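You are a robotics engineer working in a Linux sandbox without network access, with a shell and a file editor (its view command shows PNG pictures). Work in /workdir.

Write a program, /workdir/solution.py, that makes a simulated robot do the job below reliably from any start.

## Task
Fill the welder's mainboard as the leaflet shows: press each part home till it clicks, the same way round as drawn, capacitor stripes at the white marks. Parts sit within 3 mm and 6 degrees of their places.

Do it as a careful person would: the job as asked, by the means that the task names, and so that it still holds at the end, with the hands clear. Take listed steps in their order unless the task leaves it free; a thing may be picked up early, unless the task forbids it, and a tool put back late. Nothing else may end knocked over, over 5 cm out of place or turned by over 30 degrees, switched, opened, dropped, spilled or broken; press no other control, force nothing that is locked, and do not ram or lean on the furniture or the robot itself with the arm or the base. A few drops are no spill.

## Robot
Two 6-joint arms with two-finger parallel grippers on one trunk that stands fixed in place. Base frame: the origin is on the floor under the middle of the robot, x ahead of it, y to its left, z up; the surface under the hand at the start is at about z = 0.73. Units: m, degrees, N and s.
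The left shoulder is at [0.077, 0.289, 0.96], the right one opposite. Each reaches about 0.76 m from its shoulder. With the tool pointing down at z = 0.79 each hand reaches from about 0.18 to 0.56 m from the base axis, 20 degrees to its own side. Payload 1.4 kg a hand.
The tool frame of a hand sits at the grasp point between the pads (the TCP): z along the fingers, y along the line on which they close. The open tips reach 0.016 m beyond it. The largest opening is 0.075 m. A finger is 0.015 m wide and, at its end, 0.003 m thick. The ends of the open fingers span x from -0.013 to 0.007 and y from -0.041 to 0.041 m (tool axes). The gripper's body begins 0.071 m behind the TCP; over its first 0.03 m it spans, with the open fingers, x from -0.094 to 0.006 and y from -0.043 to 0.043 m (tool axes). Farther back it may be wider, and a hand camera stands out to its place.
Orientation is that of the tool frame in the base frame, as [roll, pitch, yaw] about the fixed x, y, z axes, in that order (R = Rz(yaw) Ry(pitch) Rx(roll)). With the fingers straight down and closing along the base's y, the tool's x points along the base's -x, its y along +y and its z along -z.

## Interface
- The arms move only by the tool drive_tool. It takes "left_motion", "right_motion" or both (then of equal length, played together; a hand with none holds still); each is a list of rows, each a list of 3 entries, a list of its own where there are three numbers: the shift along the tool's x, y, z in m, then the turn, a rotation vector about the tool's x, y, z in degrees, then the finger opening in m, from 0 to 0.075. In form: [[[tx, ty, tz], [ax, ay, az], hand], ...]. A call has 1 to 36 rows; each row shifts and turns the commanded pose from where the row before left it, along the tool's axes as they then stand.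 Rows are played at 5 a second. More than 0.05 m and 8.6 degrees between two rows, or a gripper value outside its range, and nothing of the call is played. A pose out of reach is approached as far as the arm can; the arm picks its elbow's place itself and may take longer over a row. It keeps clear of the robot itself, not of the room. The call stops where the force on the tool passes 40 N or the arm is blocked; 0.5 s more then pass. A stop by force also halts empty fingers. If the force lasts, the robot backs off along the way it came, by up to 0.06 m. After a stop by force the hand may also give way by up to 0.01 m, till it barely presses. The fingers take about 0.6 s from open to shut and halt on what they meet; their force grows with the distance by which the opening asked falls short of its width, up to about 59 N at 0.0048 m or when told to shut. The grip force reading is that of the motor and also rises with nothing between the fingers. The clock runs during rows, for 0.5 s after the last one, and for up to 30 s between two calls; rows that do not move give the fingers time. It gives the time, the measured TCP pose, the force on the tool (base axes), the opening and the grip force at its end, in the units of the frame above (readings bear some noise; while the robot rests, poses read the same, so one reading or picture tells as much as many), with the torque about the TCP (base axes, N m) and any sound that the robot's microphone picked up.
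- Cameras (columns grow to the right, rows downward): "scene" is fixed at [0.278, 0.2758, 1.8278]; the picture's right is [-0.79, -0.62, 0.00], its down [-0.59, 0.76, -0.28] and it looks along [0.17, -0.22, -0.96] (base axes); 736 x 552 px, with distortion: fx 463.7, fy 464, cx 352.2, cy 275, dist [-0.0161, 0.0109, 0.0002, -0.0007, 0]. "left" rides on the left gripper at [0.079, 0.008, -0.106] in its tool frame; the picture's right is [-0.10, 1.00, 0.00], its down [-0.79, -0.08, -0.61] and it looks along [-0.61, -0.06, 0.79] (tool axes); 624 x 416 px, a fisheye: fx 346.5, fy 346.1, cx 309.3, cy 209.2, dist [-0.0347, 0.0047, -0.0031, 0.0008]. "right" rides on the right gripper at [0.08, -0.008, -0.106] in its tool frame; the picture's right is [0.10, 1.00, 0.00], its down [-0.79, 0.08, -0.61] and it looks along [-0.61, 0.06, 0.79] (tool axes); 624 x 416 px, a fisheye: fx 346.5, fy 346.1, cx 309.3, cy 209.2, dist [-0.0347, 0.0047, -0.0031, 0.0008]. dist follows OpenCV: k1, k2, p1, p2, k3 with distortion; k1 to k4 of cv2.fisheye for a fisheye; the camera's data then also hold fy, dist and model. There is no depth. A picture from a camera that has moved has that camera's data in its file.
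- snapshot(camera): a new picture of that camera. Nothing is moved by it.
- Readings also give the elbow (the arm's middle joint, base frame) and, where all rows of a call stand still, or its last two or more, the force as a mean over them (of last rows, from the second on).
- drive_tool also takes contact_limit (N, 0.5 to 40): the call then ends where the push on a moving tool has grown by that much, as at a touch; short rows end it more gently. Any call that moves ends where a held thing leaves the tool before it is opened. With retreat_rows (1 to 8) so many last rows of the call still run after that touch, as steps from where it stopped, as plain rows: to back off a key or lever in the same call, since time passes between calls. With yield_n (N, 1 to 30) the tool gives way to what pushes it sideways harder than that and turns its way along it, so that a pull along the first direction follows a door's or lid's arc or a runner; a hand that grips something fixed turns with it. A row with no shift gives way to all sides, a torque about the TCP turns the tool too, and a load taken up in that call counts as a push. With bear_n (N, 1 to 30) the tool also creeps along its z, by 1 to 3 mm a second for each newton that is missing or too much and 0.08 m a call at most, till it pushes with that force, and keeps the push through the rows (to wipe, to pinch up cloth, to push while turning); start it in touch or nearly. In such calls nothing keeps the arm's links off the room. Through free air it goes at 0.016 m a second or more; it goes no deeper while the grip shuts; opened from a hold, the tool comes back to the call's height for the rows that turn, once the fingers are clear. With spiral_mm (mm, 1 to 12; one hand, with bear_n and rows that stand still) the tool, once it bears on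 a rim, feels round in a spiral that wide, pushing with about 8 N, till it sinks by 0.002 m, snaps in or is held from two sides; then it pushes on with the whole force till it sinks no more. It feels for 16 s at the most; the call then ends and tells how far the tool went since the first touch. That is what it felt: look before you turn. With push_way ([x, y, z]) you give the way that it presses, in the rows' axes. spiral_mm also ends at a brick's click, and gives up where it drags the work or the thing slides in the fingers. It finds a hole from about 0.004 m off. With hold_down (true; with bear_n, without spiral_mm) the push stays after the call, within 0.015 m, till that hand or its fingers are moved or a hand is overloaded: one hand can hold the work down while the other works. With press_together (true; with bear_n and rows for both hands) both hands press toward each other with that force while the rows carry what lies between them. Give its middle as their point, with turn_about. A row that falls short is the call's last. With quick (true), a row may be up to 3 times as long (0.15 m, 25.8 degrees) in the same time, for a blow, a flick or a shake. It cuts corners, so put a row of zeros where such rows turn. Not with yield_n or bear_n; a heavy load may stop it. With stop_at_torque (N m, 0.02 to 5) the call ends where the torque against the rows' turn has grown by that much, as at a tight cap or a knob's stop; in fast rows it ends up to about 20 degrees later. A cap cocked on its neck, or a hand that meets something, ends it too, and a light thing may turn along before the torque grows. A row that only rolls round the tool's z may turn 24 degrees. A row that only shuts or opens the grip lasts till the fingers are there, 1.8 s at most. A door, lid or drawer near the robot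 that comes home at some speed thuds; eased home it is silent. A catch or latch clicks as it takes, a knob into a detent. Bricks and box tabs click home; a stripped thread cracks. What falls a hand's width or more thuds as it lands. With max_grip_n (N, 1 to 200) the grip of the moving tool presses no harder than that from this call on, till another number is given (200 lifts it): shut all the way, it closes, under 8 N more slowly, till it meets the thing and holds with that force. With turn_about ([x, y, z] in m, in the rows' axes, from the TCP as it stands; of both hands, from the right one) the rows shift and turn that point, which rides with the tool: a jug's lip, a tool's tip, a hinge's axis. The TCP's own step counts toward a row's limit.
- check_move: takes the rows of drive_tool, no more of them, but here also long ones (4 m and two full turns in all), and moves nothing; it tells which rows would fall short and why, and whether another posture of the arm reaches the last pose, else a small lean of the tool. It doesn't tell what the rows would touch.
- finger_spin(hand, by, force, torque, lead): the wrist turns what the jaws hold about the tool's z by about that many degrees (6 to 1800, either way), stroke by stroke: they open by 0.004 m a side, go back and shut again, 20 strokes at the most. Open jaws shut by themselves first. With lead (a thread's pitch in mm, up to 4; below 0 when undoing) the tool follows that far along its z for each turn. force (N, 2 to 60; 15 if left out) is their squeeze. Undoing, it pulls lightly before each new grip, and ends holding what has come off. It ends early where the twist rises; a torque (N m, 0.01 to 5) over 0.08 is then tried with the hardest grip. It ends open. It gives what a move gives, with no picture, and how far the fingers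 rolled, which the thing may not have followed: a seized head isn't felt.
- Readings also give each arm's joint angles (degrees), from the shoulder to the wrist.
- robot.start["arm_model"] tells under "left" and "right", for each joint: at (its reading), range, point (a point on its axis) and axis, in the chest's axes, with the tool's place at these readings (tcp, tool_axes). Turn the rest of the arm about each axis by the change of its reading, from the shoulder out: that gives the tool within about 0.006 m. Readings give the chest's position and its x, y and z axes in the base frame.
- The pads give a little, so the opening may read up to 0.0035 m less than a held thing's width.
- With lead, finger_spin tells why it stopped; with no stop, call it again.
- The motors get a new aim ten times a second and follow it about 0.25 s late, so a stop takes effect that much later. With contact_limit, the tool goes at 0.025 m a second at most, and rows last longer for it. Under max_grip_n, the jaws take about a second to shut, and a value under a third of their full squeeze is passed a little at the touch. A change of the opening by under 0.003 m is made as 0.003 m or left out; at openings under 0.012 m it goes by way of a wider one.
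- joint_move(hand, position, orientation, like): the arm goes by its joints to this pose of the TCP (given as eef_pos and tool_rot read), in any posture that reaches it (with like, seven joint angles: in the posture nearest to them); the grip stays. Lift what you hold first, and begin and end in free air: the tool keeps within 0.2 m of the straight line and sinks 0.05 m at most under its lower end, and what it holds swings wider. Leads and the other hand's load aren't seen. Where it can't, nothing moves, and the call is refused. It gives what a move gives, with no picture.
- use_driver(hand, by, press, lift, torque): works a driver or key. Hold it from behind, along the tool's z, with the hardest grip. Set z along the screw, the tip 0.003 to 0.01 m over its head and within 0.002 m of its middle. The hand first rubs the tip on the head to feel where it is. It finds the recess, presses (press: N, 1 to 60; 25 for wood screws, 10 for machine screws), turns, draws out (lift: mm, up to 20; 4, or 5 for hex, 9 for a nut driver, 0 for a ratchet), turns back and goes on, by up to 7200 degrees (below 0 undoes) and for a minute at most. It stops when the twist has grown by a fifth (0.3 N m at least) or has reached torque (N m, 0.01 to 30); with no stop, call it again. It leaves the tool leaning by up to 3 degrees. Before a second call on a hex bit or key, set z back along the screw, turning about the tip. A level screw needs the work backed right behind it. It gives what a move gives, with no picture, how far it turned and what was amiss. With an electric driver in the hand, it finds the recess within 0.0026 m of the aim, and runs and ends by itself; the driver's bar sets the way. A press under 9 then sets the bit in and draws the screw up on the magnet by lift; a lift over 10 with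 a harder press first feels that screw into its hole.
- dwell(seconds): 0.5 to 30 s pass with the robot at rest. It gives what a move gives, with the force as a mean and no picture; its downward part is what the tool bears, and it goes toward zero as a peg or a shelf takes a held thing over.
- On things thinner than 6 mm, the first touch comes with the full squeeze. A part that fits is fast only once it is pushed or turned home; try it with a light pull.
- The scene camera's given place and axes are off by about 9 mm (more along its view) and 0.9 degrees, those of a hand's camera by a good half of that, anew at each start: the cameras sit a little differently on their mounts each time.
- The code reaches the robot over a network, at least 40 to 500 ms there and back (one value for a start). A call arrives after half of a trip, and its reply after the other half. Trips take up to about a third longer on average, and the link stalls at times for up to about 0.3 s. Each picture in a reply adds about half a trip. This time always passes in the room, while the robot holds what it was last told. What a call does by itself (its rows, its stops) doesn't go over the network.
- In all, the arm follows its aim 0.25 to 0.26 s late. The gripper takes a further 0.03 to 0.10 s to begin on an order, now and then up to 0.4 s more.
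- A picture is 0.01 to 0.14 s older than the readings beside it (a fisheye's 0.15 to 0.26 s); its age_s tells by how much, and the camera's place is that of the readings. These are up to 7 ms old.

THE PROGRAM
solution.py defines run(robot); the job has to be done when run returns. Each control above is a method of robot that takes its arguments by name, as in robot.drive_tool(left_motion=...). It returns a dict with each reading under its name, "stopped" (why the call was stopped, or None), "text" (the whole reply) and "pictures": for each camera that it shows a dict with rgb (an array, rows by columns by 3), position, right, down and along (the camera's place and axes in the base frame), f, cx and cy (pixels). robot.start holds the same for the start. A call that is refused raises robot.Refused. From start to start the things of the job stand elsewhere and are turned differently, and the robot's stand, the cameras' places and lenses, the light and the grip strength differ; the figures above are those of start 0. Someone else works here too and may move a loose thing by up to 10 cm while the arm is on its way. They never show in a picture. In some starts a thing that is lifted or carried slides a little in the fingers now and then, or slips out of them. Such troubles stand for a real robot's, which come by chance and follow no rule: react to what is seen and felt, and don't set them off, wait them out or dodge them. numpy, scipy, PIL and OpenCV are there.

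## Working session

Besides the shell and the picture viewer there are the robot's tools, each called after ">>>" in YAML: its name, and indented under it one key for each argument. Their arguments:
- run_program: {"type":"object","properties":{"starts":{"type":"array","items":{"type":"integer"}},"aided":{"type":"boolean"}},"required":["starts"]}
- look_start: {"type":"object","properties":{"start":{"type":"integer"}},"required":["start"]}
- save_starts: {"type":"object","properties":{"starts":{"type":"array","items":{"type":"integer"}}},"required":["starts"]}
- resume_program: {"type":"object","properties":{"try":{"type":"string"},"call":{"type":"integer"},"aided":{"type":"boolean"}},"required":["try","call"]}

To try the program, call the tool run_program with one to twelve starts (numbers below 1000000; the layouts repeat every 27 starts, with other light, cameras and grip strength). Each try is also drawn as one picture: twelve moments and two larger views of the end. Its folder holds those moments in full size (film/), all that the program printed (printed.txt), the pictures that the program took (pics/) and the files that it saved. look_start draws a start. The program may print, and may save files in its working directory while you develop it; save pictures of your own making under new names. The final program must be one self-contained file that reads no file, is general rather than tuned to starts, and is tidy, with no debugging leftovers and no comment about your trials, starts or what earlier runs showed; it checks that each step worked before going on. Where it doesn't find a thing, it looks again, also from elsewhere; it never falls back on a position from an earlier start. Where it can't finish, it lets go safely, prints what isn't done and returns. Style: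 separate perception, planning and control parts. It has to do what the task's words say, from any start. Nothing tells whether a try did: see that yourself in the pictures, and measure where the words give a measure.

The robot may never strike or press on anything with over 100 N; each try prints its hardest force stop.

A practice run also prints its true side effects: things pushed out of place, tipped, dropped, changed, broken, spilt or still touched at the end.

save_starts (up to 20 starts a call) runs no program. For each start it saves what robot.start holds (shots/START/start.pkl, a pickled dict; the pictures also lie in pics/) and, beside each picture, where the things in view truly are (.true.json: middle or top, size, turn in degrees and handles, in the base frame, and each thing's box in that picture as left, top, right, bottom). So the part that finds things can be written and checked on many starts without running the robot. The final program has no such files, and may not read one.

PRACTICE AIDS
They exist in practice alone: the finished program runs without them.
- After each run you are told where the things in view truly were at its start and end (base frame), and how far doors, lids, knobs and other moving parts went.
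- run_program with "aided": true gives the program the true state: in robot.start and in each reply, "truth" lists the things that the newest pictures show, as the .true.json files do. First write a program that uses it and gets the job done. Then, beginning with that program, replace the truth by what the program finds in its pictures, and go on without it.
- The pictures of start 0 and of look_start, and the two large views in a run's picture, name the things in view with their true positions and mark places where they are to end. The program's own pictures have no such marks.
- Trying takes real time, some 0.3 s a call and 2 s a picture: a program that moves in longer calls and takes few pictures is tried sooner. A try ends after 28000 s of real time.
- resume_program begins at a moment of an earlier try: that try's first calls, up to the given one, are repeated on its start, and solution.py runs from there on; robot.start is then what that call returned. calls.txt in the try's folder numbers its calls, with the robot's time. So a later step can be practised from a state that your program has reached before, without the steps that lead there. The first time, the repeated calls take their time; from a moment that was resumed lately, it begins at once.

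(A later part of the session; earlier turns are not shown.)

```bash
cd /workdir/runs; for s in 0 1 3 4; do echo start $s; grep -v "aim\|obs" 010_start$s/printed.txt | awk '/tilt/{c=0} {c++; if(c<16 || /open/) print}' | cut -c1-120; done
```

```text
start 0
left missing {'four-way terminal': 1, 'two-way terminal': 1, 'snubber': 2, 'heat sink': 2, 'gate card': 2, 'choke': 1, '
F1 left tilt 15
  look [ 2.68  0.7  -3.79  0.2  -0.47 -4.53] 0.73 z -5.0
  down [ 0.59  0.08 -7.68  0.21 -0.16  0.02] [ 1.83 -0.24  0.64 -0.15 -0.55  0.13] 0.43
  shut 36.8 59.5
  hover [-1.5  -3.45 20.76 -0.63 -1.   -0.42]
  lowered [-2.89  2.   -1.23  0.71 -0.31  0.13] [-2.9, 0.9, 1.9]
  4N [-3.32  2.26 -2.81  0.75 -0.19  0.13] [1.5, -0.1, 8.6] False
  contact [-3.34  1.87 -1.16  0.78 -2.5   0.27]
  lowered [ 1.56  0.41 -2.75  0.27 -0.75  0.57] [-5.0, 3.1, 2.4]
  4N [ 1.22  0.19 -3.53  0.25 -0.65  0.48] [-1.0, -0.2, 8.9] False
  contact [ 0.11  0.03 -1.    0.01 -2.17  0.11]
  lowered [-0.43 -0.13 -1.2  -0.14 -1.04 -0.28] [-6.4, 2.7, 3.0]
  4N [-0.42 -0.6  -1.99 -0.19 -1.06 -0.26] [2.9, -0.3, 8.6] False
  contact [-0.32 -0.35 -1.   -0.09 -2.06 -0.81]
  press 10 [-0.48 -0.13  1.11 -0.09 -1.99 -0.83] [1.5, 0.3, 14.4] False None
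  open [ 4.38 -1.09 -3.62 -1.31 -5.46 -6.09]
F1 F2 left tilt 20
  look [-0.58 -2.4   4.18 -0.33 -0.73 -0.13] 0.86 z 0.6
  down [ 2.4   0.74  1.14  0.29 -0.34 -1.09] [-1.05 -0.97  1.02  0.5  -1.74 -0.29] 0.76
  shut 55.2 59.3
  hover [ 0.32  0.57 19.05 -0.84 -0.67  1.62]
  lowered [ 4.86 -2.33  6.26 -0.3   0.23  0.15] [-6.6, 2.6, 9.0]
  4N [ 5.39 -1.1   6.11 -0.39  0.26  0.32] [0.0, 0.4, 12.1] False
  contact [ 6.09 -1.27  7.43 -0.19  0.26  0.35]
  lowered [ 4.55 -0.02  5.98 -0.45 -0.74  0.18] [-7.2, 3.8, 8.5]
  4N [ 4.57  0.01  5.76 -0.39 -0.77  0.16] [-0.9, 0.5, 12.1] False
  contact [ 5.08 -0.09  7.45 -0.49 -0.75  0.11]
  lowered [ 5.02  0.35  6.26 -0.73  0.61  0.17] [-6.3, 2.4, 8.8]
  4N [ 4.42 -1.65  6.24 -0.62  0.56 -0.12] [-1.5, 0.9, 12.1] False
  contact [ 4.54 -0.28  6.8  -0.59  0.66  0.21]
  press 10 [ 4.32  1.22  8.9  -0.65  0.87  0.45] [-1.6, 0.7, 17.6] False None
  open [ 0.24 -2.78  1.9   2.65 -3.22 -0.2 ]
start 1
left missing {'four-way terminal': 1, 'two-way terminal': 1, 'snubber': 2, 'heat sink': 2, 'gate card': 2, 'choke': 1, '
D1 left tilt 20
  look [ 3.54 -1.05  1.15 -0.27  0.11 -0.36] 0.92 z -1.7
  down [-0.27 -0.86  0.46 -0.08 -0.15  0.04] [ 0.05  0.48  0.39 -0.26  0.96 -0.25] 0.9
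  shut 33.3 50.9
  hover [-1.98  0.38 27.54  0.87 -1.14 -0.84]
  lowered [ 1.22  0.5   2.52 -0.    2.04 -0.1 ] [-2.5, 0.3, 1.5]
  4N [-0.34  1.73 -1.58  0.29  2.43 -0.11] [4.8, -2.5, 6.5] False
  contact [ 1.01  0.85 -1.05  0.38  1.95  0.57]
  lowered [-1.42  1.06  0.22  0.4   0.92 -0.1 ] [-3.2, 1.7, 2.0]
  4N [-2.65  0.57 -1.4   0.52  1.05 -0.22] [2.1, -1.8, 6.6] False
  contact [-2.88  0.8  -0.33  0.34  1.26  0.2 ]
  lowered [-0.78 -1.04  0.02  0.13  0.59 -0.33] [-4.8, 1.6, 1.7]
  4N [-0.82  0.84 -1.22  0.21  0.74 -0.19] [2.6, -0.5, 7.3] False
  contact [-0.05 -0.47 -1.01  0.04  0.37 -0.18]
  press 10 [-1.66 -2.18  3.12  0.2   0.42 -0.41] [3.5, -2.5, 14.0] False None
  open [ 0.37 -0.26  2.97  0.02  9.68 -0.35]
K2 left tilt 20
  look [ 2.57 -1.97 -1.01  0.47  0.78 -1.3 ] 0.87 z 0.3
  down [-0.92  0.47 -0.71  0.01  0.3  -0.05] [ 0.5  -1.01 -0.04  0.32 -0.46 -1.3 ] 0.84
  shut 29.1 50.7
  hover [-5.61 -2.25 22.71 -0.18  4.92  0.56]
  lowered [-0.73  0.04  1.36 -0.04  1.26  0.06] [-3.7, 1.5, 3.1]
  4N [-0.81  1.42  0.51 -0.08  1.43  0.07] [-3.8, 1.3, 8.2] False
  contact [-0.26  0.66  1.34 -0.29  1.27  0.36]
  lowered [ 1.03  1.31  1.51 -0.6   0.41  0.22] [0.4, -0.4, 2.6]
  4N [ 0.26  0.43  0.62 -0.54  0.45  0.1 ] [1.7, -1.2, 9.6] False
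  contact [ 0.71  0.34  1.25 -0.8   0.45 -0.05]
  lowered [ 0.53 -0.23  1.04 -0.39  0.48 -0.23] [-3.2, 1.8, 4.4]
  4N [-0.33 -0.77  0.35 -0.24  0.54 -0.38] [0.9, -1.2, 8.8] False
  contact [ 0.31  0.19  1.19 -0.34  0.55 -0.02]
  press 10 [ 0.4   2.83  5.23 -0.27  0.7   0.25] [1.1, -0.5, 15.9] False None
  open [  2.5    0.37   5.36   0.13 -18.87   0.23]
C3 left tilt 35
  look [-1.2  -0.63  0.05 -0.33 -0.76  0.79] 0.94 z -1.4
  down [ 0.83 -2.83  1.42 -0.31  0.03 -0.45] [-1.02  1.27  0.99  0.47  1.17  0.33] 0.94
  shut 33.6 51.4
  hover [-2.87  3.45 21.61  0.33  0.46  1.03]
  lowered [-5.25  2.61  0.57  1.38  0.67  0.01] [-6.8, 3.2, 4.3]
  4N [-5.54  4.68 -1.43  1.53  0.64  0.19] [2.4, -1.5, 8.2] False
  contact [-2.79  2.2  -2.98  0.01 -2.15 -0.92]
  press 10 [-4.19  2.44  1.26  0.18 -2.   -1.06] [-2.9, 0.8, 14.1] False None
  press 17 [-2.33  0.55  0.66 -0.26 -2.49 -1.03] [2.1, -1.5, 0.0] False None
  press 24 [-2.2   0.64  0.42 -0.5  -2.77 -1.  ] [1.8, -0.6, 1.0] False None
  press 31 [-2.16  0.03  0.55 -0.8  -3.42 -1.03] [-0.8, 0.5, 0.7] False None
  pressed [-3.83  2.33  0.29  0.12 -1.36  0.47]
  lowered [-2.67  2.89 -1.92  0.16 -0.16  0.2 ] [-1.0, 1.0, 3.4]
  4N [-3.6   2.8  -3.57  0.25 -0.09  0.08] [-1.5, 0.8, 7.9] False
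  open [-1.76  2.71  2.07 -1.87 -3.47 -0.11]
start 3
right missing {'fuse': 2, 'fuse cover': 1, 'diode bridge': 1, 'relay': 2, 'capacitor': 4}
X1 right tilt 20
  look [ 2.52 -0.96 -5.02 -0.37 -1.19 -1.16] 0.81 z 3.6
  down [ 1.98 -0.29  0.81 -0.14 -0.32  0.05] [ 0.11  0.42 -2.21 -0.86  0.87 -1.08] 0.75
  shut 42.2 50.0
  hover [-0.58 -1.4  21.91 -0.28 -0.04 -0.22]
  lowered [ 4.31  0.84  4.48 -0.86  1.28 -0.17] [-3.3, -2.1, 3.8]
  4N [ 4.15  0.64  4.26 -0.89  1.31 -0.19] [-2.6, -1.0, 7.6] False
  contact [ 1.98  0.36  5.68 -2.53  2.64 -2.21]
  lowered [ 1.82  0.63  6.94 -0.4  -1.74  0.09] [-4.9, -3.6, 9.8]
  4N [ 0.41  1.61  6.62 -0.48 -1.66  0.27] [-3.0, -1.7, 12.4] False
  contact [ 1.27  0.85  7.19 -0.54 -1.68  0.05]
  lowered [ 3.18  0.09  6.85 -0.7  -0.55 -0.1 ] [-8.2, -5.0, 10.4]
  4N [ 2.15  0.76  6.69 -0.8  -0.55 -0.04] [-4.3, -2.7, 13.0] False
  contact [ 2.02  1.03  7.57 -0.85 -0.08 -0.1 ]
  press 10 [ 1.51 -0.06 11.94 -1.05  0.03 -0.08] [-1.2, -0.5, 18.5] False None
  open [11.22  2.47  5.19 -5.59  2.23  0.64]
C6 right tilt 20
  look [-2.82  0.22  2.66 -0.18 -1.35 -1.38] 0.91 z -1.1
  down [ 3.67  0.26  6.75 -0.13 -0.96  0.13] [ 0.89  0.02 -0.41  0.71 -2.64  0.83] 0.89
  shut 39.1 49.8
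  hover [-2.32  0.26 13.96  3.   -2.66  3.2 ]
  lowered [ 0.39  1.8   3.3   0.66  0.6  -0.31] [-6.0, -5.3, 5.5]
  4N [-0.56  1.09  3.42  0.77  0.54 -0.31] [-2.4, -1.5, 1.3] False
  contact [-3.59 -3.18  0.97  0.32  4.02 -0.65]
  lowered [ 1.43  6.69  3.15 -0.3  -2.61 -0.01] [2.7, 2.7, 6.5]
  4N [ 6.41  9.    3.56  0.41 -3.39 -0.21] [2.0, 1.6, 0.1] False
  contact [ 3.18  5.55  3.19  0.4  -3.78  0.2 ]
  lowered [ 3.52  0.24 -3.32 -0.95 -2.7  -0.5 ] [-0.1, 1.6, 1.4]
  4N [ 2.34  0.61 -4.57 -1.12 -2.63 -0.32] [-4.5, -3.1, 9.9] False
  contact [ 4.19  4.31  1.53 -1.31  5.18  0.64]
  press 10 [ 4.7   2.18  5.53 -1.39  5.36  0.47] [-4.2, -3.8, 15.2] False None
  open [-6.53 -1.61  3.6  -0.31  8.65 -1.58]
Q2 right tilt 25
  look [-0.3  -0.48 -0.78  0.31 -0.15 -0.65] 0.98 z -1.8
  down [ 2.69  1.15  4.85  0.38 -0.47  0.63] [-0.3  -0.24 -0.18  0.34  0.26 -0.16] 0.96
  shut 31.5 49.8
  hover [-2.06  1.88 36.96 -1.9  -0.04 -1.88]
  lowered [ 0.04  0.53  0.03 -0.54 -0.18 -0.18] [-3.7, -2.8, 2.7]
  4N [ -0.19  -0.82 -15.15  -0.98   0.26  -0.23] [1.1, -0.1, 2.1] False
  contact [ -8.25  -0.68 -12.96  -0.87   4.68  -1.17]
  press 10 [-8.93 -1.39  1.94 -1.    4.85 -1.21] [-0.9, 0.2, 12.3] False None
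  press 17 [-10.86  -0.27  -0.29  -1.13   5.01  -1.02] [-4.4, 0.1, 21.2] False None
  press 24 [-7.06 -0.54  1.81 -0.87  4.54 -1.24] [1.0, 0.9, 1.4] False None
  press 31 [-7.57 -0.68  1.82 -1.06  4.66 -1.25] [2.0, 1.5, -0.3] False None
  pressed [-7.91 -0.75  2.84 -0.54  2.11 -2.58]
  lowered [ -7.63  -0.65 -18.16  -0.1    1.67  -1.35] [7.8, 4.2, -10.5]
  4N [ -8.8   -0.93 -19.15  -0.3    1.88  -1.36] [-7.1, -4.5, 8.0] False
  open [-6.42 -0.38  2.25 -0.32  1.16 -2.13]
start 4
right missing {'fuse': 2, 'fuse cover': 1, 'diode bridge': 1, 'relay': 2, 'capacitor': 4}
G1 right tilt 20
  look [ 0.36 -0.48  1.88  0.17 -0.68 -0.  ] 0.96 z 2.2
  down [-0.01 -1.12 -1.53 -0.04  0.22  0.26] [ 0.47  0.35  0.42  0.23 -1.63 -0.1 ] 0.94
  shut 53.0 54.8
  hover [-2.09  3.77 19.88  0.7   1.13  1.  ]
  lowered [-0.05  0.33 -0.96 -0.75  1.93  0.28] [-6.0, -2.3, 2.7]
  4N [ 0.18 -1.71 -3.25 -0.74  2.06  0.1 ] [0.6, 0.0, 6.7] False
  contact [-0.09 -0.02 -1.88 -0.41  0.8   1.19]
  press 10 [-0.87  0.59  0.92 -0.47  0.87  1.26] [2.1, -0.2, 14.6] False None
  press 17 [-1.92  0.56 -0.23 -0.56  1.06  1.31] [-1.3, -0.5, 20.6] False None
  press 24 [-5.06 -1.71 -4.64 -0.76  1.8   1.22] [1.3, 1.3, 27.2] False None
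  press 31 [-0.04  1.88  2.45 -0.18  0.7   1.31] [-0.6, -0.9, 1.4] False None
  pressed [-0.66  0.24  2.7  -0.13  1.73  2.51]
  lowered [-0.34  1.08 -3.15 -0.01 -1.41  1.48] [2.6, -0.3, 3.1]
  4N [-0.46 -0.38 -4.04 -0.09 -1.32  1.39] [3.9, 1.0, 8.4] False
  open [ 1.22  0.12  1.65 -0.44 -2.85 -0.49]
L1 right tilt 30
  not there
L1 no plan
T1 right tilt 35
  look [-1.31 -1.95  0.92 -0.04  0.7  -0.5 ] 0.91 z 1.7
  down [ 0.32 -0.84 -2.53 -0.31  0.1  -0.16] [ 1.98  0.86  1.09 -0.01 -5.4   0.33] 0.91
  shut 43.7 54.5
  hover [-9.43  0.31 20.25 -0.24  5.02  2.53]
  lowered [ 0.46 -0.47  0.88  0.76  0.79 -0.34] [-1.7, -0.3, 3.2]
  4N [-0.23 -0.91 -0.13  0.62  0.87 -0.38] [2.9, 1.7, 9.1] False
  contact [-0.6   0.08  1.24  1.27  1.58  0.92]
  lowered [ 0.3  -0.33  0.48 -0.39 -0.19  0.06] [-2.7, -2.0, 3.8]
  4N [-0.77  0.43 -0.13 -0.46 -0.12  0.15] [2.1, 2.2, 9.6] False
  contact [-0.63 -0.59  0.89 -0.14  0.73 -1.07]
  lowered [ 0.38  0.51  0.35 -0.37 -0.11 -0.07] [-1.2, -1.3, 4.1]
  4N [-0.41  0.55 -0.67 -0.41 -0.01 -0.06] [3.0, 1.3, 10.0] False
  contact [ 0.7   0.44  0.57 -0.27 -0.37 -0.83]
  press 10 [-0.89  1.26  4.04 -0.5  -0.19 -0.59] [-1.4, -0.3, 15.7] False None
  open [-0.87  0.19  2.17  0.02 -0.47  0.92]
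```

```bash
cd /workdir; ls; ls dev dev/src; wc -l dev/src/*.py
```

```text
__pycache__
dev
pics
runs
shots
solution.py
start0
dev:
ba.pkl
ba.py
base_explore.py
boardP.pkl
boardviews.py
cam.py
data.py
errfit.py
exp1.py
exp2.py
exp3.py
exp4.py
fake.py
ff2.py
ff3.py
ff3.txt
fingerFR.pkl
fingerP.pkl
fingerP2.pkl
fitboard.py
fitboard.txt
fitfinger.py
fitparts.py
handm.py
he006.pkl
keys.py
kin.py
lay0.pkl
lay1.pkl
lay2.pkl
lay3.pkl
lay4.pkl
lay5.pkl
leaf.py
lib.py
log.py
logs.py
mk.sh
models.py
ortho.png
ortho.py
pairs.pkl
partP.pkl
partV.pkl
partm.py
partviews.py
partzoom.py
pfit.py
pl1.py
sfm.py
src
sv.pkl
sv1.py
sv2.py
sv3.py
sv4.py
sv5.py
sv6.py

dev/src:
a_geometry.py
b0_solids.py
b1_shapes.py
c0_render.py
c1_view.py
d_kinematics.py
e_planning.py
f_control.py
g_job.py
  104 dev/src/a_geometry.py
   93 dev/src/b0_solids.py
  217 dev/src/b1_shapes.py
  260 dev/src/c0_render.py
  323 dev/src/c1_view.py
  121 dev/src/d_kinematics.py
  133 dev/src/e_planning.py
  199 dev/src/f_control.py
  189 dev/src/g_job.py
 1639 total
```

```bash
cd /workdir/dev; cat src/a_geometry.py src/b0_solids.py src/b1_shapes.py
```

```text
"""Fill the welder's mainboard in the order of its leaflet.

Geometry    rigid transforms
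Shapes      the board, its parts and the hand, built from convex solids
Perception  those shapes rendered and fitted to the hand cameras' pictures
Arm model   kinematics, and their calibration against what the cameras see
Planning    grasps that can be reached and touch nothing else
Control     joint moves that make up for friction, and pushes of a set force
Job         survey, then pick, align, press and check each part

Lengths are in m and angles in radians, except in the shape tables (mm).
"""
import itertools

import cv2
import numpy as np
from scipy.spatial import ConvexHull
from scipy.spatial.transform import Rotation

MM = 0.001
DEG = np.pi / 180
UP = np.array([0.0, 0.0, 1.0])


# ---------------------------------------------------------------- Geometry

def turn(vector):
    """Rotation matrix of a rotation vector."""
    return cv2.Rodrigues(np.asarray(vector, float))[0]


def turn_vector(matrix):
    return Rotation.from_matrix(matrix).as_rotvec()


def pose(position=(0, 0, 0), rotation=None):
    result = np.eye(4)
    result[:3, 3] = position
    if rotation is not None:
        result[:3, :3] = rotation
    return result


def inverse(frame):
    return pose(-frame[:3, :3].T @ frame[:3, 3], frame[:3, :3].T)


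def apply(frame, points):
    return np.asarray(points) @ frame[:3, :3].T + frame[:3, 3]


def step_pose(step):
    """Pose of a six-vector: shift, then rotation vector."""
    return pose(step[:3], turn(step[3:]))


def step_between(a, b):
    """Six-vector that leads from pose a to pose b, in the axes of a."""
    relative = inverse(a) @ b
    return np.r_[relative[:3, 3], turn_vector(relative[:3, :3])]


def blend(a, b, share):
    return a @ step_pose(share * step_between(a, b))


def shifted(frame, shift):
    return pose(frame[:3, 3] + shift, frame[:3, :3])


def upright(position, yaw):
    return pose(position, turn(UP * yaw))


def yaw_of(frame):
    return np.arctan2(frame[1, 0] - frame[0, 1], frame[0, 0] + frame[1, 1])


def lean_of(frame):
    return np.arccos(np.clip(frame[2, 2], -1, 1))


def tool_pose(position, yaw=0.0, tilt=0.0):
    """Fingers down, then tilted away from the robot and turned by yaw."""
    return pose(position, turn(UP * yaw) @ turn([0, np.pi - tilt, 0]))


def spread(shift, angle):
    """Information matrix of independent errors in mm and degrees."""
    sigma = np.r_[np.broadcast_to(shift, 3) * MM, np.broadcast_to(angle, 3) * DEG]
    return np.diag(sigma ** -2.0)


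def adjoint(frame):
    """Matrix that takes a step in the frame's axes to the same step in its parent's."""
    result = np.zeros((6, 6))
    result[:3, :3] = result[3:, 3:] = frame[:3, :3]
    result[:3, 3:] = np.cross(frame[:3, 3], frame[:3, :3].T).T
    return result


def carried(information, frame):
    """Information on steps in the parent's axes, as information on steps in the frame's."""
    return adjoint(frame).T @ information @ adjoint(frame)


# ------------------------------------------------------------------ Shapes

class Shape:
    """Convex solids, each given as (corner points in mm, colour[, smooth axis]).

    The faces of a solid that look the same way form a patch of one colour;
    a round solid is one patch all round its smooth axis.
    """

    def __init__(self, solids):
        self.planes, self.patches, self.hulls, colours, facings, axes = [], [], [], [], [], []
        for corners, colour, *smooth in solids:
            corners = np.asarray(corners, float) * MM
            hull = ConvexHull(corners)
            planes = hull.equations[np.unique(hull.equations.round(5), axis=0, return_index=True)[1]]
            axis = np.argmax(np.abs(planes[:, :3]) * [1, 1.01, 1.02], axis=1)
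            side = 2 * axis + (planes[np.arange(len(planes)), axis] < 0)
            if smooth:
                side[axis != smooth[0]] = 6
            sides, patch = np.unique(side, return_inverse=True)
            self.planes.append(planes)
            self.patches.append(patch + len(colours))
            self.hulls.append(corners[hull.simplices])
            colours += [FIN_SHADE if colour == BRASS and s != 4 else colour for s in sides]
            facings += [planes[side == s, :3].mean(axis=0) for s in sides]
            axes += [np.eye(3)[smooth[0]] if s == 6 else np.zeros(3) for s in sides]
        self.colours = np.array(colours, np.float32)
        self.facings, self.axes = np.array(facings), np.array(axes)
        outlines = [edge_points(triangles, 40 * MM) for triangles in self.hulls]
        self.outline = np.vstack(outlines)
        self.starts = np.cumsum([0] + [len(points) for points in outlines[:-1]])

    def normals(self, eye):
        """The way each patch faces; a round one faces the eye."""
        across = eye - self.axes * (self.axes @ eye)[:, None]
        across /= np.linalg.norm(across, axis=1, keepdims=True) + 1e-9
        return np.where(self.axes.any(axis=1, keepdims=True), across, self.facings)

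    def skin(self, spacing):
        return np.vstack([edge_points(triangles, spacing) for triangles in self.hulls])


def edge_points(triangles, spacing):
    """Points along the edges of triangles, no farther apart than the spacing."""
    a, b = triangles.reshape(-1, 3), np.roll(triangles, 1, axis=1).reshape(-1, 3)
    counts = np.ceil(np.linalg.norm(b - a, axis=1) / spacing).astype(int)
    edge = np.repeat(np.arange(len(a)), counts + 1)
    share = np.concatenate([np.linspace(0, 1, count + 1) for count in counts])
    return np.unique((a[edge] + (b - a)[edge] * share[:, None]).round(6), axis=0)


def block(x, y, length, width, low, high, colour, bevel=0.0):
    half = np.array([length, width, high - low]) / 2
    signs = np.array(list(itertools.product((-1, 1), repeat=3)))
    insets = bevel * (1 - np.eye(3)) if bevel else np.zeros((1, 3))
    corners = np.vstack([signs * (half - inset) for inset in insets])
    return corners + [x, y, (low + high) / 2], colour


def circle(radius, count=20):
    angles = np.arange(count) * 2 * np.pi / count
    return radius * np.c_[np.cos(angles), np.sin(angles)]


def post(x, y, levels, colour, count=20):
    """Upright round solid through (height, diameter) levels."""
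    rings = [np.c_[circle(size / 2, count) + [x, y], np.full(count, z)] for z, size in levels]
    return np.vstack(rings), colour, 2


def rod(start, end, z, diameter, colour):
    """Round solid lying along x."""
    ring = circle(diameter / 2, 16) + [0, z]
    return np.vstack([np.c_[np.full(16, x), ring] for x in (start, end)]), colour, 0


def walls(x, y, length, width, thick, low, high, colour):
    """Four walls round an opening of this length and width."""
    return ([block(x + s * (length + thick) / 2, y, thick, width, low, high, colour) for s in (-1, 1)]
            + [block(x, y + s * (width + thick) / 2, length + 2 * thick, thick, low, high, colour)
               for s in (-1, 1)])


def collar(x, y, bore, thick, high, colour, count=16):
    inner, outer = circle(bore / 2, count), circle(bore / 2 + thick, count)
    pieces = [np.vstack([inner[[k - 1, k]], outer[[k - 1, k]]]) + [x, y] for k in range(count)]
    return [(np.vstack([np.c_[piece, np.full(4, z)] for z in (0, high)]), colour, 2) for piece in pieces]


def row(count, pitch):
    return (np.arange(count) - (count - 1) / 2) * pitch


MAT, PCB, NAVY = (125, 160, 195), (45, 135, 70), (55, 75, 120)
BLACK, DARK, GREY, CHIP = (48, 48, 47), (42, 44, 46), (64, 65, 66), (45, 50, 56)
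WHITE, METAL, SILVER, NICKEL = (230, 236, 240), (195, 195, 195), (195, 201, 204), (150, 158, 162)
GOLD, BRASS, FIN_SHADE, COPPER = (170, 135, 60), (168, 147, 85), (82, 76, 42), (170, 85, 35)
TEAL, ORANGE, YELLOW, RED = (68, 175, 168), (230, 138, 72), (203, 175, 48), (172, 62, 52)
BLUE, GREEN, WIRE = (60, 82, 133), (75, 125, 82), (155, 125, 76)
AMBER, HAZE = (205, 198, 155), (185, 179, 141)


def foot(length, width, pins, pitch):
    """The plug under a part; its bright pins mirror the mat."""
    return ([block(0, 0, length, width, 0, 6, DARK)]
            + [block(x, 0, 3, width + 0.3, 0.6, 4, MAT) for x in row(pins, pitch)])


def fuse():
    return [rod(-10.8, 10.8, 5, 9.4, WHITE)] + [rod(s * 10.8, s * 19, 5, 9.7, NICKEL) for s in (-1, 1)]


def cover():
    return walls(0, 0, 51, 49, 2.55, 0, 23, AMBER) + [block(0, 0, 51, 49, 21, 23, HAZE)]


def bridge():
    return foot(28, 22, 3, 8.9) + [
        block(0, 0, 34, 27.8, 6, 19, DARK, 1.4), block(0, 0, 29.6, 23.4, 18, 19.3, SILVER),
        post(0, 0, [(18, 7), (20, 7)], NICKEL, 10)]


def relay():
    return foot(24, 18, 3, 7.6) + [block(0, 0, 30, 23.8, 6, 33.8, WHITE, 0.9)]


def terminal(poles, colour):
    length = 10 * poles + 1.7
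    solids = foot(length - 3.7, 13, poles, 11.4 if poles == 2 else 8.1)
    solids.append(block(0, 0, length, 17.7, 6, 23, colour, 0.9))
    for x in row(poles, 10):
        solids += [post(x, 2.7, [(22, 5.6), (24.1, 5.6)], SILVER, 10), block(x, -8.85, 6.6, 0.4, 9.6, 16.5, CHIP)]
    return solids


def snubber():
    return foot(34, 13, 4, 7.2) + [block(0, 0, 40, 18.6, 6, 34.2, YELLOW, 1.8)]


def heat_sink():
    solids = walls(0, 0, 16.8, 5.8, 2.85, 0, 36, BRASS)
    for side in (-1, 1):
        solids += [block(x, side * 7.96, 1.45, 4.42, 0, 36, BRASS) for x in row(4, 7)]
        solids += [block(side * 13.6, y, 4.7, 1.45, 0, 36, BRASS) for y in row(3, 5)]
    return solids


def gate_card():
    return foot(48, 11, 6, 6.2) + [
        block(0, 0, 51.8, 13, 6, 10, DARK), block(0, 2.7, 54, 2.1, 10, 44, RED),
        block(-12, -1.25, 18.2, 7.9, 13, 28.8, YELLOW, 1), block(13, 0.8, 18, 3.8, 13, 34, CHIP)]


def choke():
    def section(step, size):
        across, angle = circle(size, 10), step * np.pi / 8
        radius = 12.15 + across[:, 0]
        return np.c_[radius * np.sin(angle), 1.04 * across[:, 1], 28.2 - radius * np.cos(angle)]

    solids = foot(30, 16, 3, 9.6) + [block(0, 0, 36, 22, 6, 7.8, DARK)]
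    for k in range(16):
        size, colour = (5.55, GREEN) if k in (0, 15) else (6.3, WIRE)
        solids.append((np.vstack([section(k, size), section(k + 1, size)]), colour))
    return solids


def transformer():
    return foot(38, 30, 4, 8.1) + [
        block(0, 0, 44, 35.8, 6, 8, DARK), block(0, 0, 42.8, 15, 8, 42.9, GREY),
        block(0, 0, 27, 34, 13, 39.3, YELLOW, 4)]


def capacitor():
    profile = ((17.75, 0.8), (17.75, 49.2), (16.7, 50.15), (14, 50.15), (14, 0.8))
    stripe = [(r * np.sin(a), -r * np.cos(a), z) for a in row(4, 0.267) for r, z in profile]
    return [post(0, 0, [(0, 34.4), (0.4, 35), (49.2, 35), (50, 33.4)], BLUE, 28),
            post(0, 0, [(49, 28), (50.1, 28)], SILVER, 24), (stripe, WHITE, 2)]


def socket(length, width, pins, pitch, colour=BLACK):
    """Socket for a foot of this size."""
    thick = 2.2 if colour == BLACK else 2.65
    length, width = length + 5.85 - 2 * thick, width + 5.95 - 2 * thick
    return (walls(0, 0, length, width, thick, 0, 5.1, colour) + [block(0, 0, length, width, 0, 0.3, (85, 85, 88))]
            + [block(x, 0, 2.95, 0.63 * width, 0, 0.5, GOLD) for x in row(pins, pitch)])


def ring():
    marks = [block(0, -25.1, 12.1, 7.8, 0, 0.1, WHITE), block(0, -20.3, 11.4, 1.7, 1.8, 8.1, WHITE)]
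    return collar(0, 0, 36.2, 2.55, 6.8, BLACK) + marks


def transistor():
    return [block(0, 0, 15.7, 4.8, 0, 20.7, BLACK)]


def fuse_plate():
    return [block(0, 0, 49.8, 47.7, 0, 3, BLACK)]


def fuse_clips():
    return [solid for x in (-14, 14) for solid in (
        block(x, 0, 6.9, 11.1, 3, 5.9, COPPER), *(block(x, y, 6.9, 2.15, 3, 11.7, COPPER) for y in (-6.6, 6.6)))]


def cradle():
    """The rails and end stands that hold the board."""
    solids = []
    for s in (-1, 1):
        solids += [block(0, s * 103.3, 369.5, 4.4, -6, 1.7, METAL), block(0, s * 97.7, 369.5, 6.8, -6, -2.5, METAL),
                   block(s * 180, 0, 29.6, 227, -32, -25.5, NAVY), block(s * 164.2, 0, 12, 204.4, -25.5, -6, NAVY)]
    return solids


def finger(side, barred):
    """One finger with its pad at y = 0; one of the two carries a cross bar."""
    def level(z, near, far, inner, outer, edge):
        return [(near, side * inner, z), (near, side * outer, z), (far, side * edge, z), (far, side * (edge + 3), z)]

    levels = [level(16, 6.5, -6.2, 0, 2.7, 0), level(-11.3, 7.2, -28.6, 0.3, 6.8, 0.5),
              level(-25, 7.5, -41.3, 1.5, 12, 1.55), level(-53, 8.2, -67.4, 2.5, 22.7, 3.2),
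              [(x, side * y, -62.1) for x in (8, -90) for y in (3.9, 23.1)]]
    solids = [(lower + upper, GREY, 2) for lower, upper in zip(levels, levels[1:])]
    if barred:
        solids += [block(-41, side * 13.5, 98, 19.2, -69.8, -62.1, GREY),
                   block(0.55, side * -15.35, 13.4, 38.5, -75, -63.4, GREY)]
    return solids


class Gripper:
    """The shapes of one hand, in its tool frame."""

    def __init__(self, hand):
        barred = 1 if hand == "left" else -1
        self.fingers = {side: Shape(finger(side, side == barred)) for side in (-1, 1)}
        self.palm = Shape([block(-38.5, 0, 89, 74.8, -95, -75.9, GREY)])

    def pieces(self, opening):
        fingers = [(shape, pose((0, side * opening / 2, 0))) for side, shape in self.fingers.items()]
        return fingers + [(self.palm, np.eye(4))]


class Kind:
    """A kind of part: x runs along it, z up from its foot, and its front faces -y.

    size: its outer measures. pinch: y and z of the point to hold it by.
    tips: how far above its foot the fingers end.
    rim, home: its foot's height over the board as it enters, and when seated.
    keyed: it has a front. hollow: it goes over its socket, not into it.
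    """

    def __init__(self, name, solids, size, pinch, tips, rim=5, home=0, keyed=False, hollow=False):
        self.name, self.shape = name, Shape(solids)
        self.size, self.pinch = np.array(size) * MM, np.r_[0, pinch] * MM
        self.tips, self.rim, self.home = tips * MM, rim * MM, home * MM
        self.keyed, self.hollow = keyed, hollow
        self.middle = UP * self.size[2] / 2


FUSE = Kind("fuse", fuse(), (38, 10, 10), (0, 5), 1, rim=9, home=5.9)
COVER = Kind("fuse cover", cover(), (56, 54, 24), (0, 14), 5, rim=3, hollow=True)
BRIDGE = Kind("diode bridge", bridge(), (34, 28, 19), (0, 12), 4)
RELAY = Kind("relay", relay(), (30, 24, 34), (0, 21), 10)
TERMINAL_4 = Kind("four-way terminal", terminal(4, TEAL), (42, 18, 23), (0, 15), 5, keyed=True)
TERMINAL_2 = Kind("two-way terminal", terminal(2, ORANGE), (22, 18, 23), (0, 15), 5, keyed=True)
SNUBBER = Kind("snubber", snubber(), (40, 19, 34), (0, 21), 10)
HEAT_SINK = Kind("heat sink", heat_sink(), (32, 20, 36), (0, 22), 10, rim=21, hollow=True)
CARD = Kind("gate card", gate_card(), (54, 13, 44), (2.7, 25), 13, keyed=True)
CHOKE = Kind("choke", choke(), (37, 22, 46), (0, 28), 15)
TRANSFORMER = Kind("transformer", transformer(), (44, 36, 43), (0, 25), 13)
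CAPACITOR = Kind("capacitor", capacitor(), (35, 35, 50), (0, 32), 20, rim=7, keyed=True)


class Place:
    """Where a part belongs: mm to the right of the board's middle, and away from the robot."""

    def __init__(self, label, kind, right, away, solids):
        self.label, self.kind, self.shape = label, kind, Shape(solids)
        self.frame = pose((right * MM, away * MM, 0))
        self.seat = shifted(self.frame, UP * kind.home)


LEAFLET = [
    Place("F1", FUSE, -130, -46.5, fuse_clips()),
    Place("F2", FUSE, -130, -73.5, fuse_clips()),
    Place("F1 F2", COVER, -130, -60, fuse_plate()),
    Place("D1", BRIDGE, -40, 4, socket(28, 22, 3, 8.9)),
    Place("K2", RELAY, -92, 4, socket(24, 18, 3, 7.65)),
    Place("K1", RELAY, -140, 4, socket(24, 18, 3, 7.65)),
    Place("X1", TERMINAL_4, 68, -72, socket(38, 13, 4, 8.1, TEAL)),
    Place("X2", TERMINAL_2, 134, -72, socket(18, 13, 2, 11.4, ORANGE)),
    Place("C5", SNUBBER, -56, -62, socket(34, 13, 4, 7.25)),
    Place("C6", SNUBBER, 2, -62, socket(34, 13, 4, 7.25)),
    Place("Q1", HEAT_SINK, 12, 4, transistor()),
    Place("Q2", HEAT_SINK, 60, 4, transistor()),
    Place("G1", CARD, 126, 17, socket(48.4, 11.2, 6, 6.15, WHITE)),
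    Place("G2", CARD, 126, -23, socket(48.4, 11.2, 6, 6.15, WHITE)),
    Place("L1", CHOKE, 138, 66, socket(29.6, 15.8, 3, 9.6)),
    Place("T1", TRANSFORMER, 78, 66, socket(37.6, 29.7, 4, 8.1)),
    Place("C4", CAPACITOR, 18, 66, ring()),
    Place("C3", CAPACITOR, -34, 66, ring()),
    Place("C2", CAPACITOR, -86, 66, ring()),
    Place("C1", CAPACITOR, -138, 66, ring()),
]
BARE_BOARD = Shape([block(0, 0, 339.9, 200.2, -1.6, 0, PCB)])
CRADLE = Shape(cradle())
BOARD_HEIGHT = 32 * MM
KINDS = list(dict.fromkeys(place.kind for place in LEAFLET))
```

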